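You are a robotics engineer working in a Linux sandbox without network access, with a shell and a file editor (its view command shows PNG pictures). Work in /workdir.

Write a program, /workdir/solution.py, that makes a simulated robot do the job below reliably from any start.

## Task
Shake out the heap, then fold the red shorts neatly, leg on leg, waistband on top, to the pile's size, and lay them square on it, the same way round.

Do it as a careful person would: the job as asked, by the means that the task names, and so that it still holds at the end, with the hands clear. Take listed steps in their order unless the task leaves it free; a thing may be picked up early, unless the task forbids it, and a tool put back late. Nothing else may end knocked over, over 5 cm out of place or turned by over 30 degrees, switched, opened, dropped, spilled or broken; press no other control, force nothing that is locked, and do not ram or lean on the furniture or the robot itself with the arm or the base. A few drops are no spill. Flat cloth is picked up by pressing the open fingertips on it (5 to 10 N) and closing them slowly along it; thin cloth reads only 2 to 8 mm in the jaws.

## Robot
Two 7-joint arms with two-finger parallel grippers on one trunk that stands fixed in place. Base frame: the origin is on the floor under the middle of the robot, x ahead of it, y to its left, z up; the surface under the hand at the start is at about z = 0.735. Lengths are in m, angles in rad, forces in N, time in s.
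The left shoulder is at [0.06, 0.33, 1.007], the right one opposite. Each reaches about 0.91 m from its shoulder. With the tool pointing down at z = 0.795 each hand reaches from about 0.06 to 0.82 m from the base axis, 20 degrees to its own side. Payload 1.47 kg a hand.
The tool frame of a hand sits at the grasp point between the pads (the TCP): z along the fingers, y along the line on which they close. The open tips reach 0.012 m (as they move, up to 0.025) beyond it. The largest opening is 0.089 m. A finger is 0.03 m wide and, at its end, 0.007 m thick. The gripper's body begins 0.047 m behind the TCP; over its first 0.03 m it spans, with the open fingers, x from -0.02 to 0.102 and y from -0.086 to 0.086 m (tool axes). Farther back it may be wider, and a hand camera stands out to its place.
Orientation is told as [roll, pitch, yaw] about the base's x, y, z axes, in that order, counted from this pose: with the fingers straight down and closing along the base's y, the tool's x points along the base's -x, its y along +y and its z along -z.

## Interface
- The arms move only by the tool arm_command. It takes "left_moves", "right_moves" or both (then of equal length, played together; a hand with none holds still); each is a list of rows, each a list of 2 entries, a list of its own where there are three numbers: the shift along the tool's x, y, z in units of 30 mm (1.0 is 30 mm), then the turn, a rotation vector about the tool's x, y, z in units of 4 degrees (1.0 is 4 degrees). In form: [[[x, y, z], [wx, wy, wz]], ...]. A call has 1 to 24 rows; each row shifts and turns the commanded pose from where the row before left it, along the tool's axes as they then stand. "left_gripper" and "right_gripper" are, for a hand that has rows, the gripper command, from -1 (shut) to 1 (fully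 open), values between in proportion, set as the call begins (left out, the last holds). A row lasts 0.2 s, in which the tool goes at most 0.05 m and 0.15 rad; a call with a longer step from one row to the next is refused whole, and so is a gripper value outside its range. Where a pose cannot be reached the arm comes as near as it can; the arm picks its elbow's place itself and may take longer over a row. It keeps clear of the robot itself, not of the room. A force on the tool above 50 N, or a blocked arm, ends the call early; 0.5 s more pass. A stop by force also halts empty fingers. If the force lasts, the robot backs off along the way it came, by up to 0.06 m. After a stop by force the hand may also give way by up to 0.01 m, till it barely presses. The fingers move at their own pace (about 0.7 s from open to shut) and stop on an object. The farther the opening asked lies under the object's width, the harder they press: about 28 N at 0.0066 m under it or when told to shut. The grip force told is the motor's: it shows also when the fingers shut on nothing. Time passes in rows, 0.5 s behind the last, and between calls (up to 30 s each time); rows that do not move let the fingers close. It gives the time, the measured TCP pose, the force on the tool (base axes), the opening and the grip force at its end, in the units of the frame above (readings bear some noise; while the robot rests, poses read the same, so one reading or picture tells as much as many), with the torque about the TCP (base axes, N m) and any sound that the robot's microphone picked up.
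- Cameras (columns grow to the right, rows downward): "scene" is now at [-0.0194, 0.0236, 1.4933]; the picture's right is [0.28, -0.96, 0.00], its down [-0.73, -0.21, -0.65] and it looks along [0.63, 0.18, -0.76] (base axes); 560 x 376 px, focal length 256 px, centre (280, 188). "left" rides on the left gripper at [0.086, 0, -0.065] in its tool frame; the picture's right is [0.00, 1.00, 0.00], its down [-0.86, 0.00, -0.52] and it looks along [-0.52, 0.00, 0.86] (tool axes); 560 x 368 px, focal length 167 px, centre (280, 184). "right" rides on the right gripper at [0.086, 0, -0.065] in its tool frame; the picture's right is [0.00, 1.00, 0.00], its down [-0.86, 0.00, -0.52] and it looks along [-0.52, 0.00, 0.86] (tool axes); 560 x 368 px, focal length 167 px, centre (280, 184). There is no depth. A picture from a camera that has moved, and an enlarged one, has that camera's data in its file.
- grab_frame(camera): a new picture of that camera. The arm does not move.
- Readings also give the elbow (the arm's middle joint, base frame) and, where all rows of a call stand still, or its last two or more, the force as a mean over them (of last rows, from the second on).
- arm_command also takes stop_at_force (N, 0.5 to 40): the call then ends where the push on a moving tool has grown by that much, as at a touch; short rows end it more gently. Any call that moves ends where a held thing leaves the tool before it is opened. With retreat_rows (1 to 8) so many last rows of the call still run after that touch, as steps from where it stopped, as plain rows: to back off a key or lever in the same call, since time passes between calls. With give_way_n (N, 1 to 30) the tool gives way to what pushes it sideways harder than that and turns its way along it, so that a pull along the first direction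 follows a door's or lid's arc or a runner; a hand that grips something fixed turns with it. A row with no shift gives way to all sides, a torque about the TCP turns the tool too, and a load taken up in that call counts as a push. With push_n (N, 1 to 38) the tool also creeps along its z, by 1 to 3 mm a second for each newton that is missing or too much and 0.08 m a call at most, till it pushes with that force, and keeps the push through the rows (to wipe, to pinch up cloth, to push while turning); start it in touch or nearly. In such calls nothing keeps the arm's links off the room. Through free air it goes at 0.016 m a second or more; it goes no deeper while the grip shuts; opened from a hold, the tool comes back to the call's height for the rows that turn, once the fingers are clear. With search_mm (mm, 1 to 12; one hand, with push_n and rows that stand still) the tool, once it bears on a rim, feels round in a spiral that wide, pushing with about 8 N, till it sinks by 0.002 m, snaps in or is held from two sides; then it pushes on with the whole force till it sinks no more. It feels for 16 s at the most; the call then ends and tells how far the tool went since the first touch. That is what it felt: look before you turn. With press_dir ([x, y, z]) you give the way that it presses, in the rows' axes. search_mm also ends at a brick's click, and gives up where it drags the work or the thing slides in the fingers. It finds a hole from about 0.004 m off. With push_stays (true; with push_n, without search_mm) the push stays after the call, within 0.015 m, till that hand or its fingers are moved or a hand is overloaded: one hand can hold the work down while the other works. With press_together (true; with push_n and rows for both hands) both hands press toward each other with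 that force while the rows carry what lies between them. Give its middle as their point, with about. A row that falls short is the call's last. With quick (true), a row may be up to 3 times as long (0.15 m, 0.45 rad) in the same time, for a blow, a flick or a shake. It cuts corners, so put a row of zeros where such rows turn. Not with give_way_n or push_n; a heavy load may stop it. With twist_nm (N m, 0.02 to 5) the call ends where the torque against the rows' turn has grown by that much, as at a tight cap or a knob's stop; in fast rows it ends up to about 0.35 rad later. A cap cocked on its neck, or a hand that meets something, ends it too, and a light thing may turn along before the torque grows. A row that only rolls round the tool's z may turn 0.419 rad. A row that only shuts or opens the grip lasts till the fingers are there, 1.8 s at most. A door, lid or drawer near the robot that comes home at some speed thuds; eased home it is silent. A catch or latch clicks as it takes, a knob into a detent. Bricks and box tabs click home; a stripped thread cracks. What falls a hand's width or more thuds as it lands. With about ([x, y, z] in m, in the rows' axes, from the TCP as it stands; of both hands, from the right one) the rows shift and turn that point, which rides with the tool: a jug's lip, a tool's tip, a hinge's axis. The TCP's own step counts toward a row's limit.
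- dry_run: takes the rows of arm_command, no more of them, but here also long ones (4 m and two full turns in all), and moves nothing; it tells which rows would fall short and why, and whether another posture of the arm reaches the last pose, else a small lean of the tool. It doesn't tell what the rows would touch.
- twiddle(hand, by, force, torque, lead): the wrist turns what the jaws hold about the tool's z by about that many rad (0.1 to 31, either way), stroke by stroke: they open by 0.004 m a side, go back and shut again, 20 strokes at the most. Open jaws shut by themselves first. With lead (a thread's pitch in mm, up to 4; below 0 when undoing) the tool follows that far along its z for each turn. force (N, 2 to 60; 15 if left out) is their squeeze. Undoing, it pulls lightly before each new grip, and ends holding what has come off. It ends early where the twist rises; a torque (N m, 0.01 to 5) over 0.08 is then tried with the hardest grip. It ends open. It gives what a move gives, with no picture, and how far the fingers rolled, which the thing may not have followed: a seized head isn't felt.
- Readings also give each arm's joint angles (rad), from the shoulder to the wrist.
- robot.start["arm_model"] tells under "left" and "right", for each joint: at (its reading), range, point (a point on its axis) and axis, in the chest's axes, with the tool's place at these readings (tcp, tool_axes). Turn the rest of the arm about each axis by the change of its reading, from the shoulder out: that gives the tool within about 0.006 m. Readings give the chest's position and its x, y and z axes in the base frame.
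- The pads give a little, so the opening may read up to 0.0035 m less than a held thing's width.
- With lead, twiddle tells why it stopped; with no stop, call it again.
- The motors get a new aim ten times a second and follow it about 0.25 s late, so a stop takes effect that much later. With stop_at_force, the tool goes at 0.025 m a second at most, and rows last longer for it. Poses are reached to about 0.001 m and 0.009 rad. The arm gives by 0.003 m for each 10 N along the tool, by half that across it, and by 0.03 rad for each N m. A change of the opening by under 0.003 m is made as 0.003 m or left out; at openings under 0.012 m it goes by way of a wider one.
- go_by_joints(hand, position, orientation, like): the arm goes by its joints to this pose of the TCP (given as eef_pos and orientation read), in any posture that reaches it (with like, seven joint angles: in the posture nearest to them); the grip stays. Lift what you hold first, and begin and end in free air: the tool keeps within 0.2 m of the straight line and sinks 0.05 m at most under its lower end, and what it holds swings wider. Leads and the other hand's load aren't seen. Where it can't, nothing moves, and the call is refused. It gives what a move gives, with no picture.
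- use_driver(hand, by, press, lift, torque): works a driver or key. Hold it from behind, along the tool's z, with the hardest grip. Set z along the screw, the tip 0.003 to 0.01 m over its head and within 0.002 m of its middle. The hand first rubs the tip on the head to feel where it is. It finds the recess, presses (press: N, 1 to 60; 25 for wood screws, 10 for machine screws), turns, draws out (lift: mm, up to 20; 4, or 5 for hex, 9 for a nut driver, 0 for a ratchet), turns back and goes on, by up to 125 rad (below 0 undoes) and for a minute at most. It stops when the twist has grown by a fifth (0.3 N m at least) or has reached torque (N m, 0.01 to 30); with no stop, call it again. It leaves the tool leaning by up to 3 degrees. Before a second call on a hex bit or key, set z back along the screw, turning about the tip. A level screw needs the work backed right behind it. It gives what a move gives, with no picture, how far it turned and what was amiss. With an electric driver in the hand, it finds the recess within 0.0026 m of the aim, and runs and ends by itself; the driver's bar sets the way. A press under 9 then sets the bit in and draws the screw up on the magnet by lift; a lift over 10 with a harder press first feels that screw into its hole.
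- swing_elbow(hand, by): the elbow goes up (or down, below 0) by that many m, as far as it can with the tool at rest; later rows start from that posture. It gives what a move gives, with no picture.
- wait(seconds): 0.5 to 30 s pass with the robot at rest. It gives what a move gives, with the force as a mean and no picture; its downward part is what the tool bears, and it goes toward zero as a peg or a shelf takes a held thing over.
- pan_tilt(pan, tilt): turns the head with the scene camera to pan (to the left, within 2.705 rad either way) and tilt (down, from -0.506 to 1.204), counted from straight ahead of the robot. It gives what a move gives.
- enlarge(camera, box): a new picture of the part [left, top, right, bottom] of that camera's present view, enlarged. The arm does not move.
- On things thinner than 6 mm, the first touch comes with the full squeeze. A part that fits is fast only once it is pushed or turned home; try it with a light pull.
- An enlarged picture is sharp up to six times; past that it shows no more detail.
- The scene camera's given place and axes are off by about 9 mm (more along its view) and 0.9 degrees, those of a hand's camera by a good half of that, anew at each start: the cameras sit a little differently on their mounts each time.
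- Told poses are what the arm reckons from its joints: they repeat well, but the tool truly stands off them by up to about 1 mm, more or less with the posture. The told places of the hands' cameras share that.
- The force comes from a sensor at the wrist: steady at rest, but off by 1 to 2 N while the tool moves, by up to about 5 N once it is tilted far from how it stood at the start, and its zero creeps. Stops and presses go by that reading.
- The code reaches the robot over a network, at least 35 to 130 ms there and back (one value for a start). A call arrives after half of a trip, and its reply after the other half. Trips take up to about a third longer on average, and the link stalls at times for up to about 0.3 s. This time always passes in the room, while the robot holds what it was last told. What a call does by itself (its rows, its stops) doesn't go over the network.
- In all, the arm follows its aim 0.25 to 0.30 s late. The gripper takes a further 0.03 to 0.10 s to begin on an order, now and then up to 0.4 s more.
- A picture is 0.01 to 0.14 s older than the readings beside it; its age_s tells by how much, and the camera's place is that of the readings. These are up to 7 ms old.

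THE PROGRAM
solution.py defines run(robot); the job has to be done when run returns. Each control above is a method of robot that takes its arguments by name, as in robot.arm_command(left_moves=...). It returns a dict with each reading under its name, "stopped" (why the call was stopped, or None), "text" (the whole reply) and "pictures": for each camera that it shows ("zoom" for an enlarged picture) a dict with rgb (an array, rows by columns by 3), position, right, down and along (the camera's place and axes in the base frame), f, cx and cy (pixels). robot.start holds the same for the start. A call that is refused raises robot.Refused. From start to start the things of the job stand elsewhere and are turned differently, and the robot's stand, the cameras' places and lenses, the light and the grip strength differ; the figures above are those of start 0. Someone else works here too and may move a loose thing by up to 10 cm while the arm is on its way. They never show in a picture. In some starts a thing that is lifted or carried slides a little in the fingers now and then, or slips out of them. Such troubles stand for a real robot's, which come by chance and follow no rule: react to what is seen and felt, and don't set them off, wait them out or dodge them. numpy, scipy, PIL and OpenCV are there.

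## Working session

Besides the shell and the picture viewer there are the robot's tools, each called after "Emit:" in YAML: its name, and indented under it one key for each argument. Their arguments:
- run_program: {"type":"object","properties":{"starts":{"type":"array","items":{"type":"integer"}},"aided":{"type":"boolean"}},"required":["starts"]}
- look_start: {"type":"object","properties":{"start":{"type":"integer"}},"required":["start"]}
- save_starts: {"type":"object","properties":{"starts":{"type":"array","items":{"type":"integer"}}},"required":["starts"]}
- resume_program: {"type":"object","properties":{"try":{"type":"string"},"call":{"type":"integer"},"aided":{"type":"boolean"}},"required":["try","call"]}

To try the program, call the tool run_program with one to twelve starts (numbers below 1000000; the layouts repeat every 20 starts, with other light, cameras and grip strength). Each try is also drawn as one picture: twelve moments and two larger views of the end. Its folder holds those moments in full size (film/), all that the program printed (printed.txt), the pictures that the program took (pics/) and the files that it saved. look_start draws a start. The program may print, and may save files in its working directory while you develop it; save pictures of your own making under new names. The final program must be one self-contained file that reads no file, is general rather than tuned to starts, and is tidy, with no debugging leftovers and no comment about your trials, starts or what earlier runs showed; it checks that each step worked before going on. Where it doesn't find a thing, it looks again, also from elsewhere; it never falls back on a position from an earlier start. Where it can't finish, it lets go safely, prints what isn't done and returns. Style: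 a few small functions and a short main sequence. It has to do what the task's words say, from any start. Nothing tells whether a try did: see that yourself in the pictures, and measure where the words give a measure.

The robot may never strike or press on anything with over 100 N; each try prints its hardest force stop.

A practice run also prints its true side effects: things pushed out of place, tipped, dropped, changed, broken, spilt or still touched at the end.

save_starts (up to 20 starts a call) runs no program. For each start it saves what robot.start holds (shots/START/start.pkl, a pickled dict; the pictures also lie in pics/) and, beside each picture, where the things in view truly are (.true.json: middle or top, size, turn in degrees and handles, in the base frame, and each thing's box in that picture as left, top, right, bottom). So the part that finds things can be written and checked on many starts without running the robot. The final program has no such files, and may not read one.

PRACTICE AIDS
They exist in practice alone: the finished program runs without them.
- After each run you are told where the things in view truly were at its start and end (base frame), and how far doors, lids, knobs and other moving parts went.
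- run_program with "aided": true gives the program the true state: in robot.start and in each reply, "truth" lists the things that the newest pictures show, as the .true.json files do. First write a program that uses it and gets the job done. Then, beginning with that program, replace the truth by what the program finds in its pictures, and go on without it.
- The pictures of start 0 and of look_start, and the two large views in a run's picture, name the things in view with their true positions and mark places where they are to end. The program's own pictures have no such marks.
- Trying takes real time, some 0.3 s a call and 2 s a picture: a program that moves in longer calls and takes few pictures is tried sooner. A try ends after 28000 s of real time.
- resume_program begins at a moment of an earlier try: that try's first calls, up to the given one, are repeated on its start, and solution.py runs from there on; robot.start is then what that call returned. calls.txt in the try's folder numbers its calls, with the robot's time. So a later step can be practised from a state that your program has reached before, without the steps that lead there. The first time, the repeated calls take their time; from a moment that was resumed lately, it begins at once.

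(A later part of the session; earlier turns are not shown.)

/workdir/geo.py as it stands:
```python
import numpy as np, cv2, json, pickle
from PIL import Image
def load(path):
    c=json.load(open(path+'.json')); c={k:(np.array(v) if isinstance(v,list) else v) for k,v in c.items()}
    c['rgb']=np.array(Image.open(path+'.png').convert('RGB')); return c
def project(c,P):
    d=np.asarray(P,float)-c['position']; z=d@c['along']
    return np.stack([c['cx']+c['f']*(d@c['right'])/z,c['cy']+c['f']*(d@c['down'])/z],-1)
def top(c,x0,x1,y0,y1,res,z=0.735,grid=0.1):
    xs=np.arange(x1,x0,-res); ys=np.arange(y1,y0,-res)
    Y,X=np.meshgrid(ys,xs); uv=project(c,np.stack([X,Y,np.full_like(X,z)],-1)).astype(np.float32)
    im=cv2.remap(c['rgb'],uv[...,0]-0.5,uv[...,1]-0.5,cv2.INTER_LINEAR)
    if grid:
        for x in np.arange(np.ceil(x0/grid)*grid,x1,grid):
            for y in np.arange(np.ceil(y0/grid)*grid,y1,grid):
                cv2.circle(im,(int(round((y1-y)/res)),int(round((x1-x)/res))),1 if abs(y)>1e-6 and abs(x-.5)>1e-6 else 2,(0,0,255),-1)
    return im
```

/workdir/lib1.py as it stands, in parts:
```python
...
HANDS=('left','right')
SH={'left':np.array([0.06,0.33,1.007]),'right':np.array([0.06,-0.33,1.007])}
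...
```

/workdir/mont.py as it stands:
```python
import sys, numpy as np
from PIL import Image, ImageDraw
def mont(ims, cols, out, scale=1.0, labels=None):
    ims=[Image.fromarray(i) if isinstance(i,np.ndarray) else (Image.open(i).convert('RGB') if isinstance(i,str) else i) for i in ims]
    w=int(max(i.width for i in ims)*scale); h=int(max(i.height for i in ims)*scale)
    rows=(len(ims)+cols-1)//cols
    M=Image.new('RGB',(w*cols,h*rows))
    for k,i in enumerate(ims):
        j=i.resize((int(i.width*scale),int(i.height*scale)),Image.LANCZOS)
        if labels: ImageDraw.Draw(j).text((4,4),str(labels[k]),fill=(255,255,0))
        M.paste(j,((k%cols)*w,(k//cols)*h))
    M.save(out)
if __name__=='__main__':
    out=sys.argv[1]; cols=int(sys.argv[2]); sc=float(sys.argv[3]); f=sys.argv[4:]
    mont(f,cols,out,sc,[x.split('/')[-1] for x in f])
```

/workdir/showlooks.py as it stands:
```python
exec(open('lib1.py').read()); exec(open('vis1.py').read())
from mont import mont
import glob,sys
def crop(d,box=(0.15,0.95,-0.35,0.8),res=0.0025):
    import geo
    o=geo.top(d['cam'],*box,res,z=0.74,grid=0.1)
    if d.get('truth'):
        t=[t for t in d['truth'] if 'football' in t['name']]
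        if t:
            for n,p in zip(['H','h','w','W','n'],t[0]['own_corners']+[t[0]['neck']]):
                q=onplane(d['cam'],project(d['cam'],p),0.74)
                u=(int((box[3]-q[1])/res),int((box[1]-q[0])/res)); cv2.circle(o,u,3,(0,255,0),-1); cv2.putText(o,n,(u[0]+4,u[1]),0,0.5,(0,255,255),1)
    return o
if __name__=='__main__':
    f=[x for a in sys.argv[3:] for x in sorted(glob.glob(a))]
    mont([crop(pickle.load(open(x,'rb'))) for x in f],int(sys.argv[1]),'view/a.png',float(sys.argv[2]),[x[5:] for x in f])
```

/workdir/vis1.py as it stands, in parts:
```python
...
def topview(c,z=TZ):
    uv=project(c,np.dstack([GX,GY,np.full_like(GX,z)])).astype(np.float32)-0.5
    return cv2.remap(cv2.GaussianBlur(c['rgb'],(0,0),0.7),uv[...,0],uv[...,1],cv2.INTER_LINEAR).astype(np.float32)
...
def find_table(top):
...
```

```bash
cd /workdir && sed -n '142,232p' solution.py; ls runs runs/005_start4; cat shots/0/pics/000_scene.true.json
```

```text
def tip_px(c,p,R):
    """pixel of the end of the shut fingers"""
    e=project(c,p+0.022*R[:,2]); d=project(c,p+0.032*R[:,2])-e; s=np.linalg.norm(d)/0.01; d/=np.linalg.norm(d)
    f=cv2.GaussianBlur(c['rgb'],(0,0),1.2).astype(float)
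    dark=(f.max(-1)<0.45*np.percentile(f[...,0],75))&(f[...,0]<1.35*f[...,1]+6)
    dark=cv2.morphologyEx(dark.astype(np.uint8),cv2.MORPH_OPEN,np.ones((5,5)))
    n,lab,st,_=cv2.connectedComponentsWithStats(dark)
    if n<2: return None
    v,u=np.nonzero(lab==1+np.argmax(st[1:,4])); q=np.c_[u,v]+0.5; k=q@d
    m=q[k>k.max()-0.005*s].mean(0)
    return m+d*(k.max()-m@d)
def calibrate(g):
    obs=[]
    for l,r in (([0.45,0.42,0.88],[0.42,-0.02,0.92]),([0.62,0.2,0.92],[0.6,-0.2,0.9]),([0.42,0.1,0.93],[0.42,-0.42,0.88])):
        g.go('calib',left=(np.array(l),att(-1.1,0.9)),right=(np.array(r),att(1.1,0.9)),grip=-1,hold=1)
        c=g.cam
        for h in HANDS:
            u,v=project(c,g.pos(h)+0.01*g.rot(h)[:,2])
            z=g.zoom('scene',[u-47,v-31,u+47,v+31]); t=tip_px(z,g.pos(h),g.rot(h))
            obs.append((z,g.pos(h),g.rot(h),t))
    pickle.dump(obs,open('calib.pkl','wb'))
    from scipy.optimize import least_squares
    def res(x):
        out=[x[:3]/0.006,x[3:]/0.01]
        for z,p,R,t in obs:
            if t is not None: out.append((project(fixed(z,x),p+0.022*R[:,2])-t)/z['f']/0.002)
        return np.concatenate(out)
    r=least_squares(res,np.zeros(6),loss='soft_l1'); print('calib',r.x.round(4),(r.fun[6:]*2).round(1))
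    g.fix=r.x
def fixed(c,x):
    R=Rot.from_rotvec(x[3:]).as_matrix()
    return dict(c,position=c['position']+x[:3],right=R@c['right'],down=R@c['down'],along=R@c['along'])
def look(g,name):
    uv=project(g.cam,[[x,y,TZ] for x in (g.x0-0.05,g.x0+0.6) for y in (g.yp-0.1,g.y1)])
    lo=uv.min(0); hi=uv.max(0)
    z=fixed(g.zoom('scene',[max(0,lo[0]),max(0,lo[1]),min(560,hi[0]),min(376,hi[1])]),g.fix)
    top=topview(z,TZ+0.005); m=redmask(top)&(1-g.pile)
    g.k=getattr(g,'k',0)+1
    pickle.dump(dict(cam=z,truth=g.truth,pile=g.pile,hands={h:g.pos(h) for h in HANDS}),open(f'look{g.k:02d}_{name}.pkl','wb'))
    g.tell()
    return blobs(m,0.005)[0]
def reach_att(h,p,close,lim=0.625):
    """attitude at p with the jaws closing as nearly along azimuth close as the reach allows"""
    best=None
    for dev in np.radians(np.arange(-90,91,10)):
        for sg in (1,-1):
            az=close+dev+sg*np.pi/2
            off=(az-azim(h,p)+np.pi)%(2*np.pi)-np.pi
            if abs(off)>1.9: continue
            for t in np.radians(np.arange(0,51,5)):
                R=att(az,t); w=np.array([p[0],p[1],TZ+0.02])-0.2468*R[:,2]-SH[h]; a=w@R[:,2]
                d=np.hypot(a,np.sqrt(w@w-a*a)-0.076)
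                cost=abs(dev)+0.8*t+100*max(0,d-lim)+0.01*abs(off)
                if best is None or cost<best[0]: best=(cost,R)
    return best[1]
def pinch(g,spots,opening=0.3,force=7):
    poses={h:(p,reach_att(h,p,c)) for h,(p,c) in spots.items()}
    g.via('over',[{h:np.r_[g.pos(h)[:2],max(g.pos(h)[2],0.9)] for h in poses},{h:(np.r_[p[:2],TZ+0.13],R) for h,(p,R) in poses.items()},{h:(np.r_[p[:2],TZ+0.03]-0.01*R[:,2],R) for h,(p,R) in poses.items()}],grip=opening)
    g.go('press',hold=4,kw=dict(push_n=force),**{h:None for h in poses})
    for k in (opening/2-0.5,-1):
        g.go('close',grip=float(k),kw=dict(push_n=force),**{h:None for h in poses})
    return all(g.last[h+'_opening']>0.001 for h in poses)
def end_of(mask,d):
    P=xy(np.argwhere(mask)[:,::-1]); k=P@d
    tip=P[k>k.max()-0.004].mean(0); near=P[np.linalg.norm(P-tip,axis=1)<0.06].mean(0)
    u=(near-tip)/np.linalg.norm(near-tip)
    return tip,u
def swing_lay(g):
    xs=g.x0+0.17; ye=min(g.y1-0.05,g.yp+0.72); ys=ye-0.64
    g.via('lift',[dict(left=g.pos('left')+[0,0,0.15]),dict(left=nat('left',[xs,ys,1.4],1.0))])
    g.shake(['left'],[0,0,-0.08],2)
    g.via('lay',[dict(left=nat('left',[xs,ys+0.03,1.36],0.9)),dict(left=(np.array([xs,ye,0.81]),att(0,0.1)))])
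def two_lay(g,width):
    yc=min(g.yp+0.35,g.y1-0.33); x=g.x0+0.33
    def both(x,z,w,t): return dict(left=(np.array([x,yc+w/2,z]),att(-0.5,t)),right=(np.array([x,yc-w/2,z]),att(0.8,t)))
    g.via('lift',[{h:g.pos(h)+[0,0,0.1] for h in HANDS},both(x-0.1,1.22,width-0.05,1.0)])
    g.via('stretch',[both(x-0.1,1.22,width+0.14,1.0)],stop_at_force=5)
    width=g.pos('left')[1]-g.pos('right')[1]-0.008; print('width',width); g.tell()
    g.go('ease',**both(x-0.1,1.22,width-0.01,1.0))
    g.shake(HANDS,[0,0,-0.08],2)
    g.pic('scene'); g.tell()
    g.via('lay',[both(x+0.05,1.2,width,1.1),both(max(g.x0-0.03,0.22),0.79,width,0.5)])
def run(robot):
    g=Rig(robot)
    g.flip()
    g.head(0.1,0.9)
    g.cam=g.pic('scene')
    calibrate(g)
    g.go('park',left=nat('left',[0.33,0.62,1.05]),right=nat('right',[0.33,-0.55,1.05]),grip=0.3)
    g.cam=fixed(g.pic('scene'),g.fix); top=topview(g.cam)
    hull,_=find_table(top); g.x0=hull[:,0].min(); g.y1=hull[:,1].max()
runs:
002_start1
003_start0
004_start0
004_start1
004_start4
005_start0
005_start1
005_start10
005_start12
005_start2
005_start3
005_start4
005_start5
005_start6
005_start7
005_start8
005_start9

runs/005_start4:
calib.pkl
calls.txt
film
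film.png
look01_tail.pkl
look02_tail.pkl
look03_tri.pkl
look04_held.pkl
look05_free.pkl
pics
pile.pkl
printed.txt
solution.py
{"time_s": 0.0, "things": [{"name": "red football shorts", "centre": [0.581, 0.169, 0.768], "corners": [[0.462, 0.144, 0.736], [0.58, 0.033, 0.744], [0.701, 0.107, 0.745], [0.618, 0.291, 0.736]], "top_z": 0.855, "own_corners": [[0.53, 0.179, 0.736], [0.535, 0.061, 0.736], [0.644, 0.047, 0.739], [0.671, 0.197, 0.738]], "lies_open": 0.18, "neck": [0.6, 0.092, 0.736], "box": [263, 165, 330, 223]}, {"name": "folded red shorts", "centre": [0.667, -0.266, 0.759], "size": [0.317, 0.278, 0.016], "yaw": -79.0, "tilt": 0, "foot_top_z": [0.751, 0.767], "box": [367, 169, 466, 235]}, {"name": "folded red shorts", "centre": [0.661, -0.261, 0.743], "size": [0.317, 0.278, 0.016], "yaw": -81.0, "tilt": 0, "foot_top_z": [0.732, 0.753], "box": [365, 169, 459, 237]}]}
```

View /workdir/start0/pics/000_scene.png

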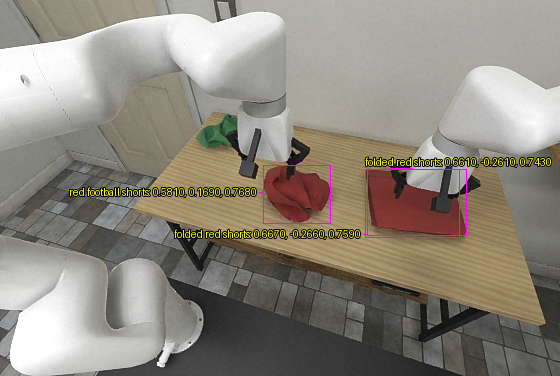

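```bash
cd /workdir && ls runs/005_start*/look*.pkl | wc -l; python3 showlooks.py 5 0.7 'runs/005_start4/look*.pkl' 'runs/005_start0/look*.pkl' 'runs/005_start2/look*.pkl' 'runs/005_start7/look*.pkl' 'runs/004_start4/look*.pkl' 'runs/004_start0/look*.pkl'; python3 - <<'E'
import pickle
from PIL import Image
exec(open('/workdir/lib1.py').read())
import geo
d=pickle.load(open('/workdir/runs/005_start0/pile.pkl','rb'))
a=d['cam']['rgb']; b=geo.top(d['cam'],0.45,0.87,-0.5,-0.03,0.0008,z=0.767,grid=0)
from mont import mont
mont([a,b],2,'/workdir/view/b.png',1.3)
E
```

```text
71
```

View /workdir/view/a.png

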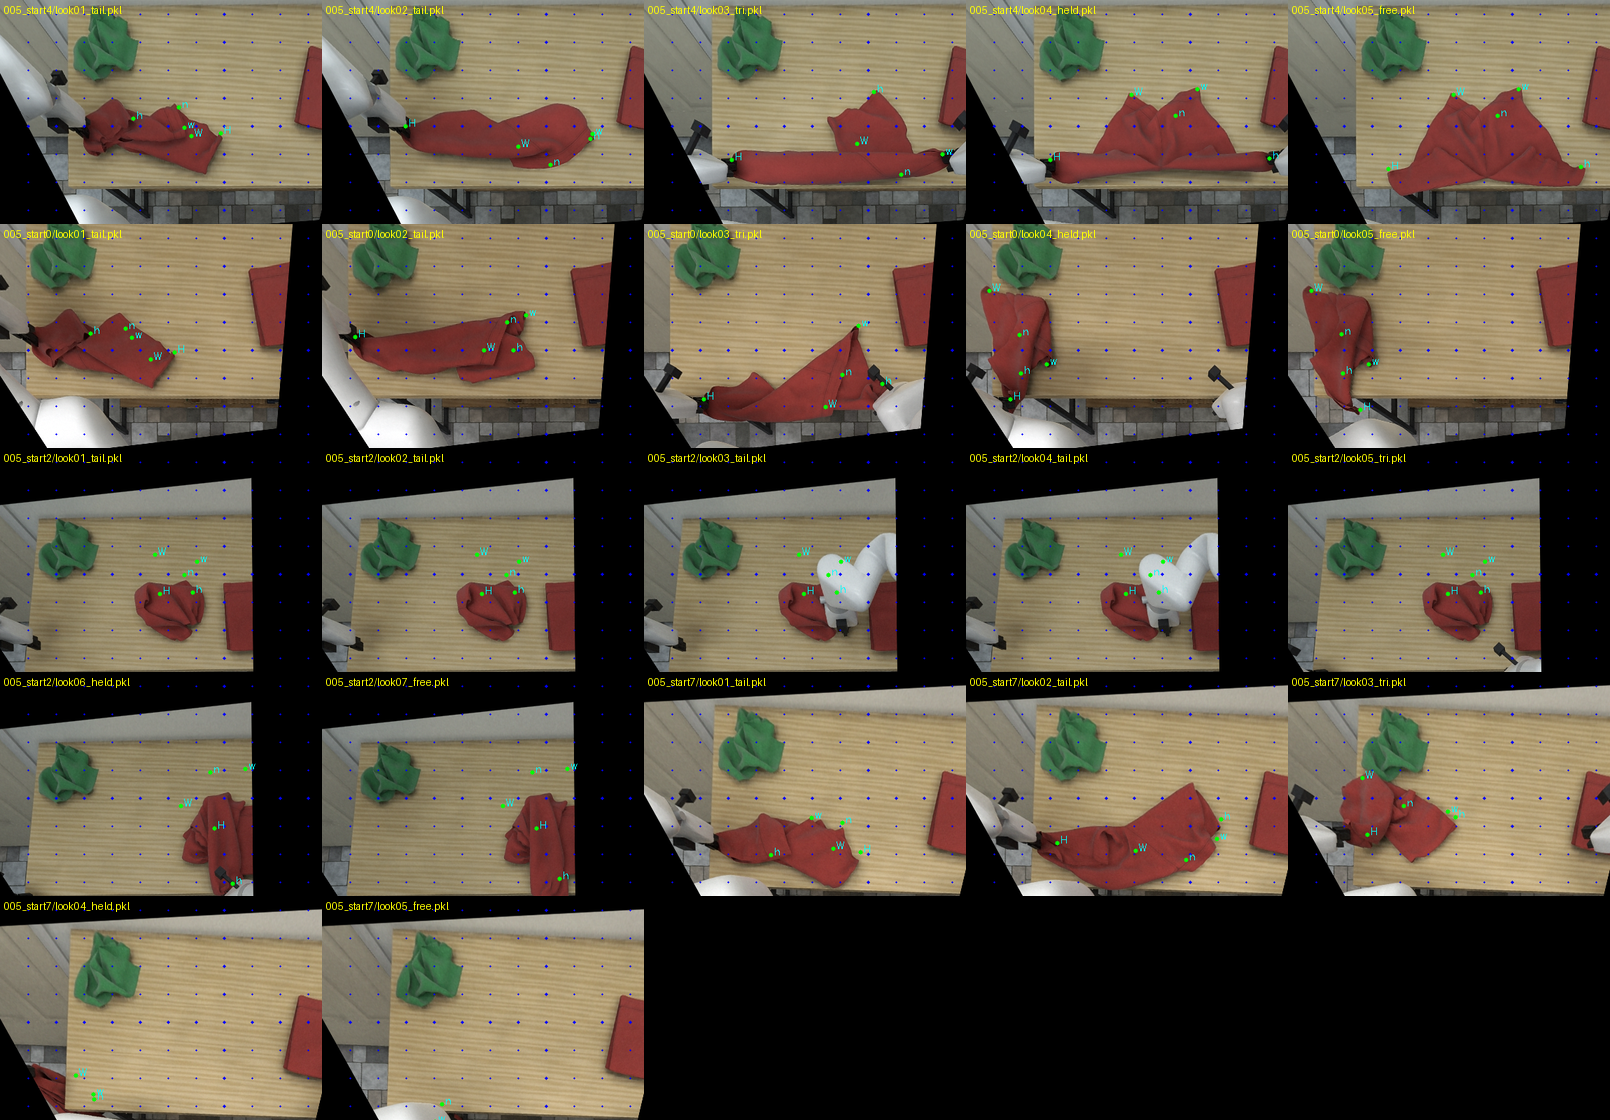

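View /workdir/view/b.png

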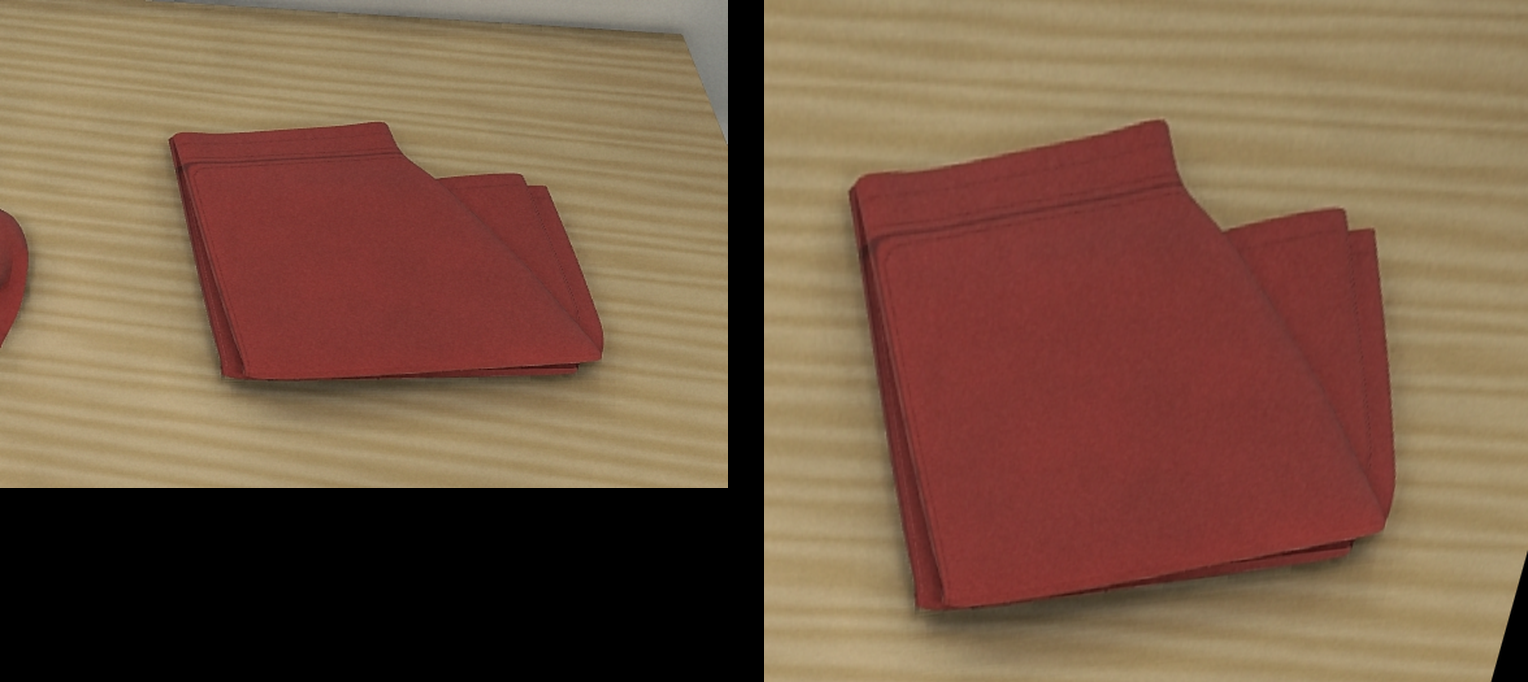

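```bash
cd /workdir && cat > t_lay.py <<'E'
exec(open('lib1.py').read()); exec(open('vis1.py').read())
from mont import mont
s=pickle.load(open('shots/0/start.pkl','rb'))
for h in HANDS:
    print(h); 
    m=s['arm_model'][h]
    print(json.dumps(m,default=lambda a:np.round(a,4).tolist()))
L=[]
for st in range(20):
    s=pickle.load(open(f'shots/{st}/start.pkl','rb')); c=s['pictures']['scene']; top=topview(c)
    hull,_=find_table(top)
    T=json.load(open(f'shots/{st}/pics/000_scene.true.json'))['things']; P=[t for t in T if 'folded' in t['name']][0]
    A=np.radians(P['yaw']+90); u=np.array([np.cos(A),np.sin(A)]); v=np.array([-u[1],u[0]]); C=np.array(P['centre'][:2])
    fl=C+0.124*u+0.15*v; nl=C-0.133*u+0.15*v; nr=C-0.133*u-0.13*v
    x0=hull[:,0].min(); y1=hull[:,1].max()
    print(st,f'x0 {x0:.2f} y1 {y1:.2f} pile {C} yaw {np.degrees(A):.0f} depth near {nl[0]-x0:.2f} {nr[0]-x0:.2f} y1-yp {y1-max(fl[1],nl[1]):.2f}  Lreach far {np.linalg.norm(fl-SH["left"][:2]):.3f} near {np.linalg.norm(nl-SH["left"][:2]):.3f}')
    L.append(dict(x0=x0,y1=y1,C=C,A=A))
pickle.dump(L,open('layouts.pkl','wb'))
E
python3 t_lay.py; cat runs/005_start4/printed.txt | cut -c1-230 | sed -n 1,200p | grep -v zoom | head -90
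```

```text
left
{"at": [0.9231, -0.49899, -0.30526, 2.11796, -0.14399, 1.50343, -2.47959], "range": [[-3.05433, 3.05433], [-2.02458, 2.05949], [-3.05433, 3.05433], [-0.05236, 3.15905], [-3.05433, 3.05433], [-1.65806, 3.10669], [-3.05433, 3.05433]], "point": [[0.06, 0.33, 0.0], [0.06, 0.33, 0.0], [-0.0246, 0.4418, 0.2573], [0.0145, 0.4163, 0.2812], [0.2948, 0.2116, 0.3348], [0.2948, 0.2116, 0.3348], [0.3547, 0.1648, 0.2378]], "axis": [[0.0, 0.0, -1.0], [0.7975, 0.6034, 0.0], [0.2887, -0.3816, -0.8781], [0.6014, 0.7859, -0.1438], [-0.7864, 0.614, 0.0671], [0.6154, 0.7882, -0.0007], [0.0002, 0.0007, 1.0]], "slides": [false, false, false, false, false, false, false], "tcp": [0.3547, 0.1646, 0.088], "tool_axes": [[-1.0, 0.0008, 0.0002], [0.0008, 1.0, -0.0007], [-0.0002, -0.0007, -1.0]]}
right
{"at": [1.4385, -0.43179, -0.8697, 2.11935, -0.33702, 1.32383, -2.44084], "range": [[-3.05433, 3.05433], [-2.02458, 2.05949], [-3.05433, 3.05433], [-0.05236, 3.15905], [-3.05433, 3.05433], [-1.65806, 3.10669], [-3.05433, 3.05433]], "point": [[0.06, -0.33, 0.0], [0.06, -0.33, 0.0], [0.0438, -0.4516, 0.2661], [0.0877, -0.4264, 0.2803], [0.3715, -0.22, 0.2679], [0.3715, -0.22, 0.2679], [0.4298, -0.171, 0.171]], "axis": [[0.0, 0.0, 1.0], [-0.9913, 0.1318, 0.0], [-0.0552, -0.4149, 0.9082], [-0.5479, 0.773, 0.3198], [0.741, 0.6259, -0.2433], [-0.6454, 0.7638, -0.001], [0.0016, 0.0, -1.0]], "slides": [false, false, false, false, false, false, false], "tcp": [0.43, -0.171, 0.0212], "tool_axes": [[-1.0, -0.0008, -0.0016], [-0.0008, 1.0, 0.0], [0.0016, 0.0, -1.0]]}
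0 x0 0.33 y1 0.69 pile [ 0.667 -0.266] yaw 11 depth near 0.18 0.23 y1-yp 0.79  Lreach far 0.819 near 0.652
1 x0 0.28 y1 0.60 pile [ 0.579 -0.278] yaw 7 depth near 0.15 0.19 y1-yp 0.71  Lreach far 0.766 near 0.602
2 x0 0.22 y1 0.74 pile [ 0.451 -0.158] yaw 4 depth near 0.09 0.10 y1-yp 0.73  Lreach far 0.602 near 0.427
3 x0 0.30 y1 0.59 pile [ 0.543 -0.327] yaw -20 depth near 0.17 0.07 y1-yp 0.73  Lreach far 0.858 near 0.624
4 x0 0.26 y1 0.56 pile [ 0.609 -0.428] yaw -9 depth near 0.24 0.19 y1-yp 0.82  Lreach far 0.937 near 0.736
5 x0 0.33 y1 0.60 pile [ 0.607 -0.381] yaw -3 depth near 0.15 0.14 y1-yp 0.82  Lreach far 0.885 near 0.697
6 x0 0.33 y1 0.74 pile [ 0.581 -0.174] yaw 16 depth near 0.08 0.16 y1-yp 0.73  Lreach far 0.682 near 0.530
7 x0 0.20 y1 0.56 pile [ 0.463 -0.397] yaw -9 depth near 0.15 0.11 y1-yp 0.79  Lreach far 0.812 near 0.631
8 x0 0.28 y1 0.71 pile [ 0.591 -0.164] yaw 4 depth near 0.17 0.19 y1-yp 0.72  Lreach far 0.726 near 0.525
9 x0 0.30 y1 0.70 pile [ 0.498 -0.283] yaw -2 depth near 0.07 0.06 y1-yp 0.83  Lreach far 0.735 near 0.554
10 x0 0.34 y1 0.59 pile [ 0.664 -0.326] yaw -7 depth near 0.21 0.18 y1-yp 0.75  Lreach far 0.910 near 0.694
11 x0 0.29 y1 0.65 pile [ 0.62 -0.32] yaw -21 depth near 0.26 0.16 y1-yp 0.78  Lreach far 0.916 near 0.673
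12 x0 0.30 y1 0.59 pile [ 0.592 -0.368] yaw 20 depth near 0.11 0.21 y1-yp 0.77  Lreach far 0.788 near 0.700
13 x0 0.29 y1 0.61 pile [ 0.552 -0.335] yaw 21 depth near 0.08 0.18 y1-yp 0.76  Lreach far 0.733 near 0.653
14 x0 0.27 y1 0.60 pile [ 0.626 -0.384] yaw 2 depth near 0.22 0.23 y1-yp 0.82  Lreach far 0.884 near 0.712
15 x0 0.28 y1 0.62 pile [ 0.621 -0.307] yaw -9 depth near 0.23 0.19 y1-yp 0.76  Lreach far 0.871 near 0.651
16 x0 0.29 y1 0.73 pile [ 0.552 -0.176] yaw -2 depth near 0.13 0.12 y1-yp 0.75  Lreach far 0.718 near 0.506
17 x0 0.33 y1 0.70 pile [ 0.63  -0.277] yaw 16 depth near 0.13 0.21 y1-yp 0.80  Lreach far 0.777 near 0.640
18 x0 0.28 y1 0.64 pile [ 0.621 -0.339] yaw 5 depth near 0.20 0.22 y1-yp 0.82  Lreach far 0.842 near 0.674
19 x0 0.28 y1 0.65 pile [ 0.614 -0.271] yaw 2 depth near 0.19 0.20 y1-yp 0.77  Lreach far 0.808 near 0.617
#1 [flip] t=2.2 w=4 l:[0.383, 0.078, 1.083] F=[0.1, 0.2, 0.2] op=0.0889 r:[0.4, -0.233, 1.107] F=[-0.2, 0.1, -0.1] op=0.0889 
#2 [head] t=3.4 w=6 l:[0.383, 0.079, 1.083] F=[0.1, 0.3, 0.2] op=0.0889 r:[0.4, -0.233, 1.108] F=[0.1, 0.1, 0.2] op=0.0889 
#3 [pic scene]
#4 [calib] t=6.3 w=18 l:[0.451, 0.421, 0.881] F=[0.3, -0.2, -0.2] op=0.0 r:[0.422, -0.02, 0.921] F=[1.5, 2.0, 0.8] op=0.0 
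#7 [calib] t=8.9 w=31 l:[0.62, 0.199, 0.92] F=[-0.1, 0.1, -0.3] op=0.0 r:[0.599, -0.201, 0.898] F=[1.6, 2.1, 0.9] op=0.0 
#10 [calib] t=11.3 w=44 l:[0.42, 0.101, 0.93] F=[-0.1, -0.2, -0.3] op=0.0 r:[0.421, -0.42, 0.881] F=[1.5, 2.4, 0.8] op=0.0 
calib [-0.0059 -0.0012  0.      0.011  -0.0073 -0.02  ] [  0.4  -5.  -12.1 100.1  -5.2  -2.3   7.6   0.4  24.7 105.3  -0.4  -1.4]
#13 [park] t=15.4 w=54 l:[0.33, 0.62, 1.05] F=[0.0, -0.5, 0.0] op=0.058 r:[0.331, -0.551, 1.049] F=[-0.1, 0.0, -0.1] op=0.0585 
#14 [pic scene]
table 0.28 0.5625 -0.25749999999999995
#16 [over] t=20.7 w=95 l:[0.507, 0.002, 0.809] F=[-0.2, -0.1, 1.6] op=0.0585 r:[0.33, -0.55, 1.049] F=[-0.2, 0.1, -0.2] op=0.0585 
#17 [close] t=23.9 w=164 l:[0.506, 0.001, 0.808] F=[0.2, 0.1, 1.1] op=0.0039 r:[0.331, -0.55, 1.049] F=[-0.2, 0.1, 0.0] op=0.0585 
#18 [lift] t=27.6 w=241 l:[0.451, -0.177, 1.401] F=[-0.4, 0.0, -2.8] op=0.0039 r:[0.33, -0.55, 1.049] F=[0.0, 0.0, -0.2] op=0.0585 
#19 [shake] t=29.9 w=269 l:[0.451, -0.175, 1.402] F=[-0.1, 0.1, -1.7] op=0.0039 r:[0.33, -0.55, 1.049] F=[0.4, -0.1, 0.4] op=0.0585 
#20 [lay] t=34.7 w=332 l:[0.451, 0.462, 0.808] F=[-0.3, -0.8, 0.2] op=0.0039 r:[0.33, -0.55, 1.049] F=[-0.1, 0.0, 0.0] op=0.0585 
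     truth {'top_z': 0.809, 'own_corners': [[0.465, 0.01, 0.753], [0.502, 0.309, 0.774], [0.462, 0.133, 0.786], [0.466, 0.118, 0.736]], 'lies_open': 0.3, 'neck': [0.57, 0.162, 0.736]}
LENGTH 0.45350035480201734 [0.45604167 0.01395833] [-0.27263556  0.96211738]
#22 [open] t=36.0 w=348 l:[0.451, 0.461, 0.808] F=[0.2, 0.2, 0.5] op=0.058 r:[0.33, -0.55, 1.049] F=[0.0, 0.0, 0.3] op=0.0585 
#23 [over] t=39.8 w=358 l:[0.452, 0.031, 0.776] F=[0.1, 0.2, 0.8] op=0.058 r:[0.33, -0.55, 1.049] F=[-0.5, -0.1, -0.2] op=0.0585 
#24 [press] t=41.4 w=374 l:[0.452, 0.031, 0.762] F=[0.1, 0.2, 0.5] op=0.058 r:[0.33, -0.55, 1.049] F=[-0.4, -0.2, -0.2] op=0.0585 
#25 [close] t=43.0 w=392 l:[0.453, 0.03, 0.761] F=[0.0, 0.3, 6.4] op=0.0283 r:[0.33, -0.55, 1.049] F=[-0.5, -0.2, -0.1] op=0.0585 
#26 [close] t=48.6 w=475 l:[0.454, 0.031, 0.761] F=[-1.3, 2.4, 8.5] op=0.0044 r:[0.33, -0.55, 1.049] F=[-0.4, 0.0, -0.2] op=0.0585 
#27 [lift] t=52.4 w=532 l:[0.447, -0.175, 1.398] F=[-0.2, -0.2, -2.1] op=0.0044 r:[0.33, -0.55, 1.049] F=[-0.4, -0.2, -0.1] op=0.0585 
#28 [shake] t=54.8 w=560 l:[0.448, -0.175, 1.397] F=[0.1, -0.2, -2.9] op=0.0044 r:[0.33, -0.55, 1.049] F=[-0.4, -0.2, -0.1] op=0.0585 
#29 [lay] t=59.6 w=612 l:[0.45, 0.463, 0.812] F=[0.3, -1.0, 0.6] op=0.0044 r:[0.33, -0.55, 1.049] F=[-0.1, -0.5, -0.1] op=0.0585 
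     truth {'top_z': 0.817, 'own_corners': [[0.456, 0.462, 0.801], [0.457, -0.16, 0.736], [0.467, -0.166, 0.746], [0.428, 0.099, 0.736]], 'lies_open': 0.4, 'neck': [0.363, -0.016, 0.736]}
LENGTH 0.6315681704103149 [ 0.46073529 -0.16352941] [0.14625974 0.98924622]
#31 [over] t=63.3 w=652 l:[0.449, 0.463, 0.811] F=[0.1, -0.8, 0.0] op=0.0044 r:[0.463, -0.145, 0.776] F=[-0.5, 0.2, 0.7] op=0.0585 
#32 [press] t=64.9 w=670 l:[0.449, 0.463, 0.811] F=[0.3, -0.8, 0.1] op=0.0044 r:[0.464, -0.144, 0.77] F=[-0.9, 0.3, 4.9] op=0.0588 
#33 [close] t=66.8 w=694 l:[0.449, 0.463, 0.811] F=[0.2, -1.1, 0.1] op=0.0044 r:[0.463, -0.144, 0.766] F=[-2.1, -0.1, 6.2] op=0.0289 
#34 [close] t=68.6 w=719 l:[0.449, 0.463, 0.811] F=[0.2, -1.5, 0.0] op=0.0044 r:[0.464, -0.144, 0.766] F=[-1.0, 0.9, 6.2] op=0.0031 
#35 [lift] t=71.8 w=765 l:[0.512, 0.374, 1.22] F=[0.1, -1.1, -1.3] op=0.0044 r:[0.51, -0.186, 1.216] F=[1.7, 3.0, -0.8] op=0.0029 
#36 [stretch] t=75.2 w=805 l:[0.511, 0.428, 1.219] F=[0.3, -4.8, -1.3] op=0.0036 r:[0.509, -0.242, 1.217] F=[2.1, 7.1, -1.3] op=0.0031 stopped in row 3 (left hand): the force on the tool changed by as much as was asked; the comman
width 0.6617999999999999
     truth {'top_z': 1.232, 'own_corners': [[0.521, 0.421, 1.218], [0.536, -0.011, 0.833], [0.525, -0.225, 1.204], [0.517, 0.034, 0.977]], 'lies_open': 0.22, 'neck': [0.501, -0.112, 1.096]}
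#37 [ease] t=76.0 w=815 l:[0.51, 0.42, 1.22] F=[0.0, -2.7, -1.2] op=0.0036 r:[0.511, -0.234, 1.222] F=[2.0, 4.8, -1.0] op=0.0029 
#38 [shake] t=78.3 w=842 l:[0.51, 0.42, 1.219] F=[0.2, -3.0, -0.9] op=0.0036 r:[0.511, -0.234, 1.22] F=[2.1, 5.5, -1.1] op=0.0029 
#39 [pic scene]
     truth {'top_z': 1.232, 'own_corners': [[0.52, 0.413, 1.218], [0.555, -0.047, 0.817], [0.527, -0.218, 1.208], [0.521, 0.031, 0.969]], 'lies_open': 0.21, 'neck': [0.503, -0.111, 1.091]}
#40 [lay] t=84.6 w=911 l:[0.313, 0.422, 0.854] F=[0.2, -4.1, -0.4] op=0.0036 r:[0.327, -0.238, 0.87] F=[0.2, 5.9, 0.1] op=0.0029 
     SHORT left 0.090 0.10 [0.138, -1.491, -1.461, 3.061, -1.161, 0.963, -0.538]
     SHORT right 0.111 0.12 [0.763, -1.499, -1.382, 3.152, -1.354, 0.881, -0.042]
     truth {'top_z': 0.866, 'own_corners': [[0.321, 0.418, 0.848], [0.62, -0.021, 0.741], [0.338, -0.226, 0.849], [0.437, 0.038, 0.737]], 'lies_open': 0.48, 'neck': [0.322, -0.116, 0.751]}
#42 [pic scene]
apex [ 0.620625 -0.02875 ] right
#43 [open] t=86.5 w=937 l:[0.313, 0.423, 0.855] F=[0.4, -0.4, -0.3] op=0.0036 r:[0.327, -0.238, 0.87] F=[0.8, 1.3, 0.9] op=0.0577 
#44 [over] t=89.5 w=973 l:[0.313, 0.423, 0.855] F=[0.1, -0.2, -0.3] op=0.0036 r:[0.604, -0.034, 0.773] F=[-0.3, 0.1, 0.1] op=0.0577 
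#45 [press] t=91.1 w=991 l:[0.313, 0.423, 0.855] F=[0.2, -0.3, -0.2] op=0.0036 r:[0.604, -0.034, 0.759] F=[-0.4, -0.6, 3.7] op=0.0577 
#46 [close] t=92.3 w=1007 l:[0.313, 0.423, 0.855] F=[0.2, -0.3, -0.3] op=0.0036 r:[0.603, -0.032, 0.762] F=[-3.3, -0.2, 7.4] op=0.0296 
#47 [close] t=97.9 w=1075 l:[0.313, 0.423, 0.855] F=[0.2, -0.2, -0.2] op=0.0036 r:[0.603, -0.032, 0.762] F=[-3.4, -0.3, 7.2] op=0.0039 
#48 [lift] t=101.1 w=1109 l:[0.512, 0.34, 1.219] F=[0.4, -0.5, -1.2] op=0.0036 r:[0.51, -0.156, 1.216] F=[2.3, 2.6, -0.4] op=0.0036 
#49 [stretch] t=105.7 w=1144 l:[0.51, 0.437, 1.219] F=[0.5, -3.1, -0.8] op=0.0036 r:[0.509, -0.251, 1.22] F=[1.9, 5.5, -0.6] op=0.0036 
width 0.6799
     truth {'top_z': 1.232, 'own_corners': [[0.52, 0.431, 1.218], [0.519, -0.242, 1.197], [0.504, -0.012, 0.82], [0.569, 0.19, 0.835]], 'lies_open': 0.19, 'neck': [0.484, 0.076, 0.845]}
#50 [ease] t=106.5 w=1152 l:[0.509, 0.428, 1.22] F=[0.0, -2.4, -1.3] op=0.0036 r:[0.511, -0.242, 1.22] F=[2.3, 4.4, -0.5] op=0.0036 
#51 [shake] t=108.8 w=1175 l:[0.51, 0.428, 1.22] F=[0.0, -2.5, -1.6] op=0.0036 r:[0.51, -0.242, 1.22] F=[2.2, 4.6, -0.3] op=0.0036 
#52 [pic scene]
     truth {'top_z': 1.233, 'own_corners': [[0.519, 0.422, 1.219], [0.52, -0.232, 1.197], [0.494, -0.018, 0.804], [0.564, 0.197, 0.817]], 'lies_open': 0.19, 'neck': [0.484, 0.069, 0.826]}
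#53 [lay] t=112.5 w=1210 l:[0.312, 0.432, 0.854] F=[0.3, -2.4, -0.7] op=0.0036 r:[0.326, -0.248, 0.866] F=[0.9, 3.8, 0.6] op=0.0036 
     SHORT left 0.089 0.09 [0.119, -1.33, -1.393, 3.049, -1.019, 0.84, -0.642]
     SHORT right 0.107 0.12 [0.7, -1.52, -1.415, 3.163, -1.358, 0.901, -0.106]
     truth {'top_z': 0.862, 'own_corners': [[0.32, 0.428, 0.848], [0.329, -0.246, 0.839], [0.63, -0.025, 0.742], [0.607, 0.208, 0.746]], 'lies_open': 0.54, 'neck': [0.538, 0.052, 0.738]}
#55 [open] t=113.8 w=1221 l:[0.312, 0.433, 0.855] F=[0.4, -0.4, -0.2] op=0.0577 r:[0.327, -0.249, 0.866] F=[0.8, 1.5, 0.9] op=0.058 
#56 [park] t=117.6 w=1226 l:[0.33, 0.619, 1.051] F=[0.2, 0.2, 0.4] op=0.0577 r:[0.329, -0.55, 1.051] F=[0.0, -0.1, 0.2] op=0.058 
     truth {'top_z': 0.778, 'own_corners': [[0.34, 0.435, 0.752], [0.35, -0.244, 0.749], [0.63, -0.024, 0.742], [0.607, 0.208, 0.746]], 'lies_open': 0.6, 'neck': [0.538, 0.052, 0.738]}
```

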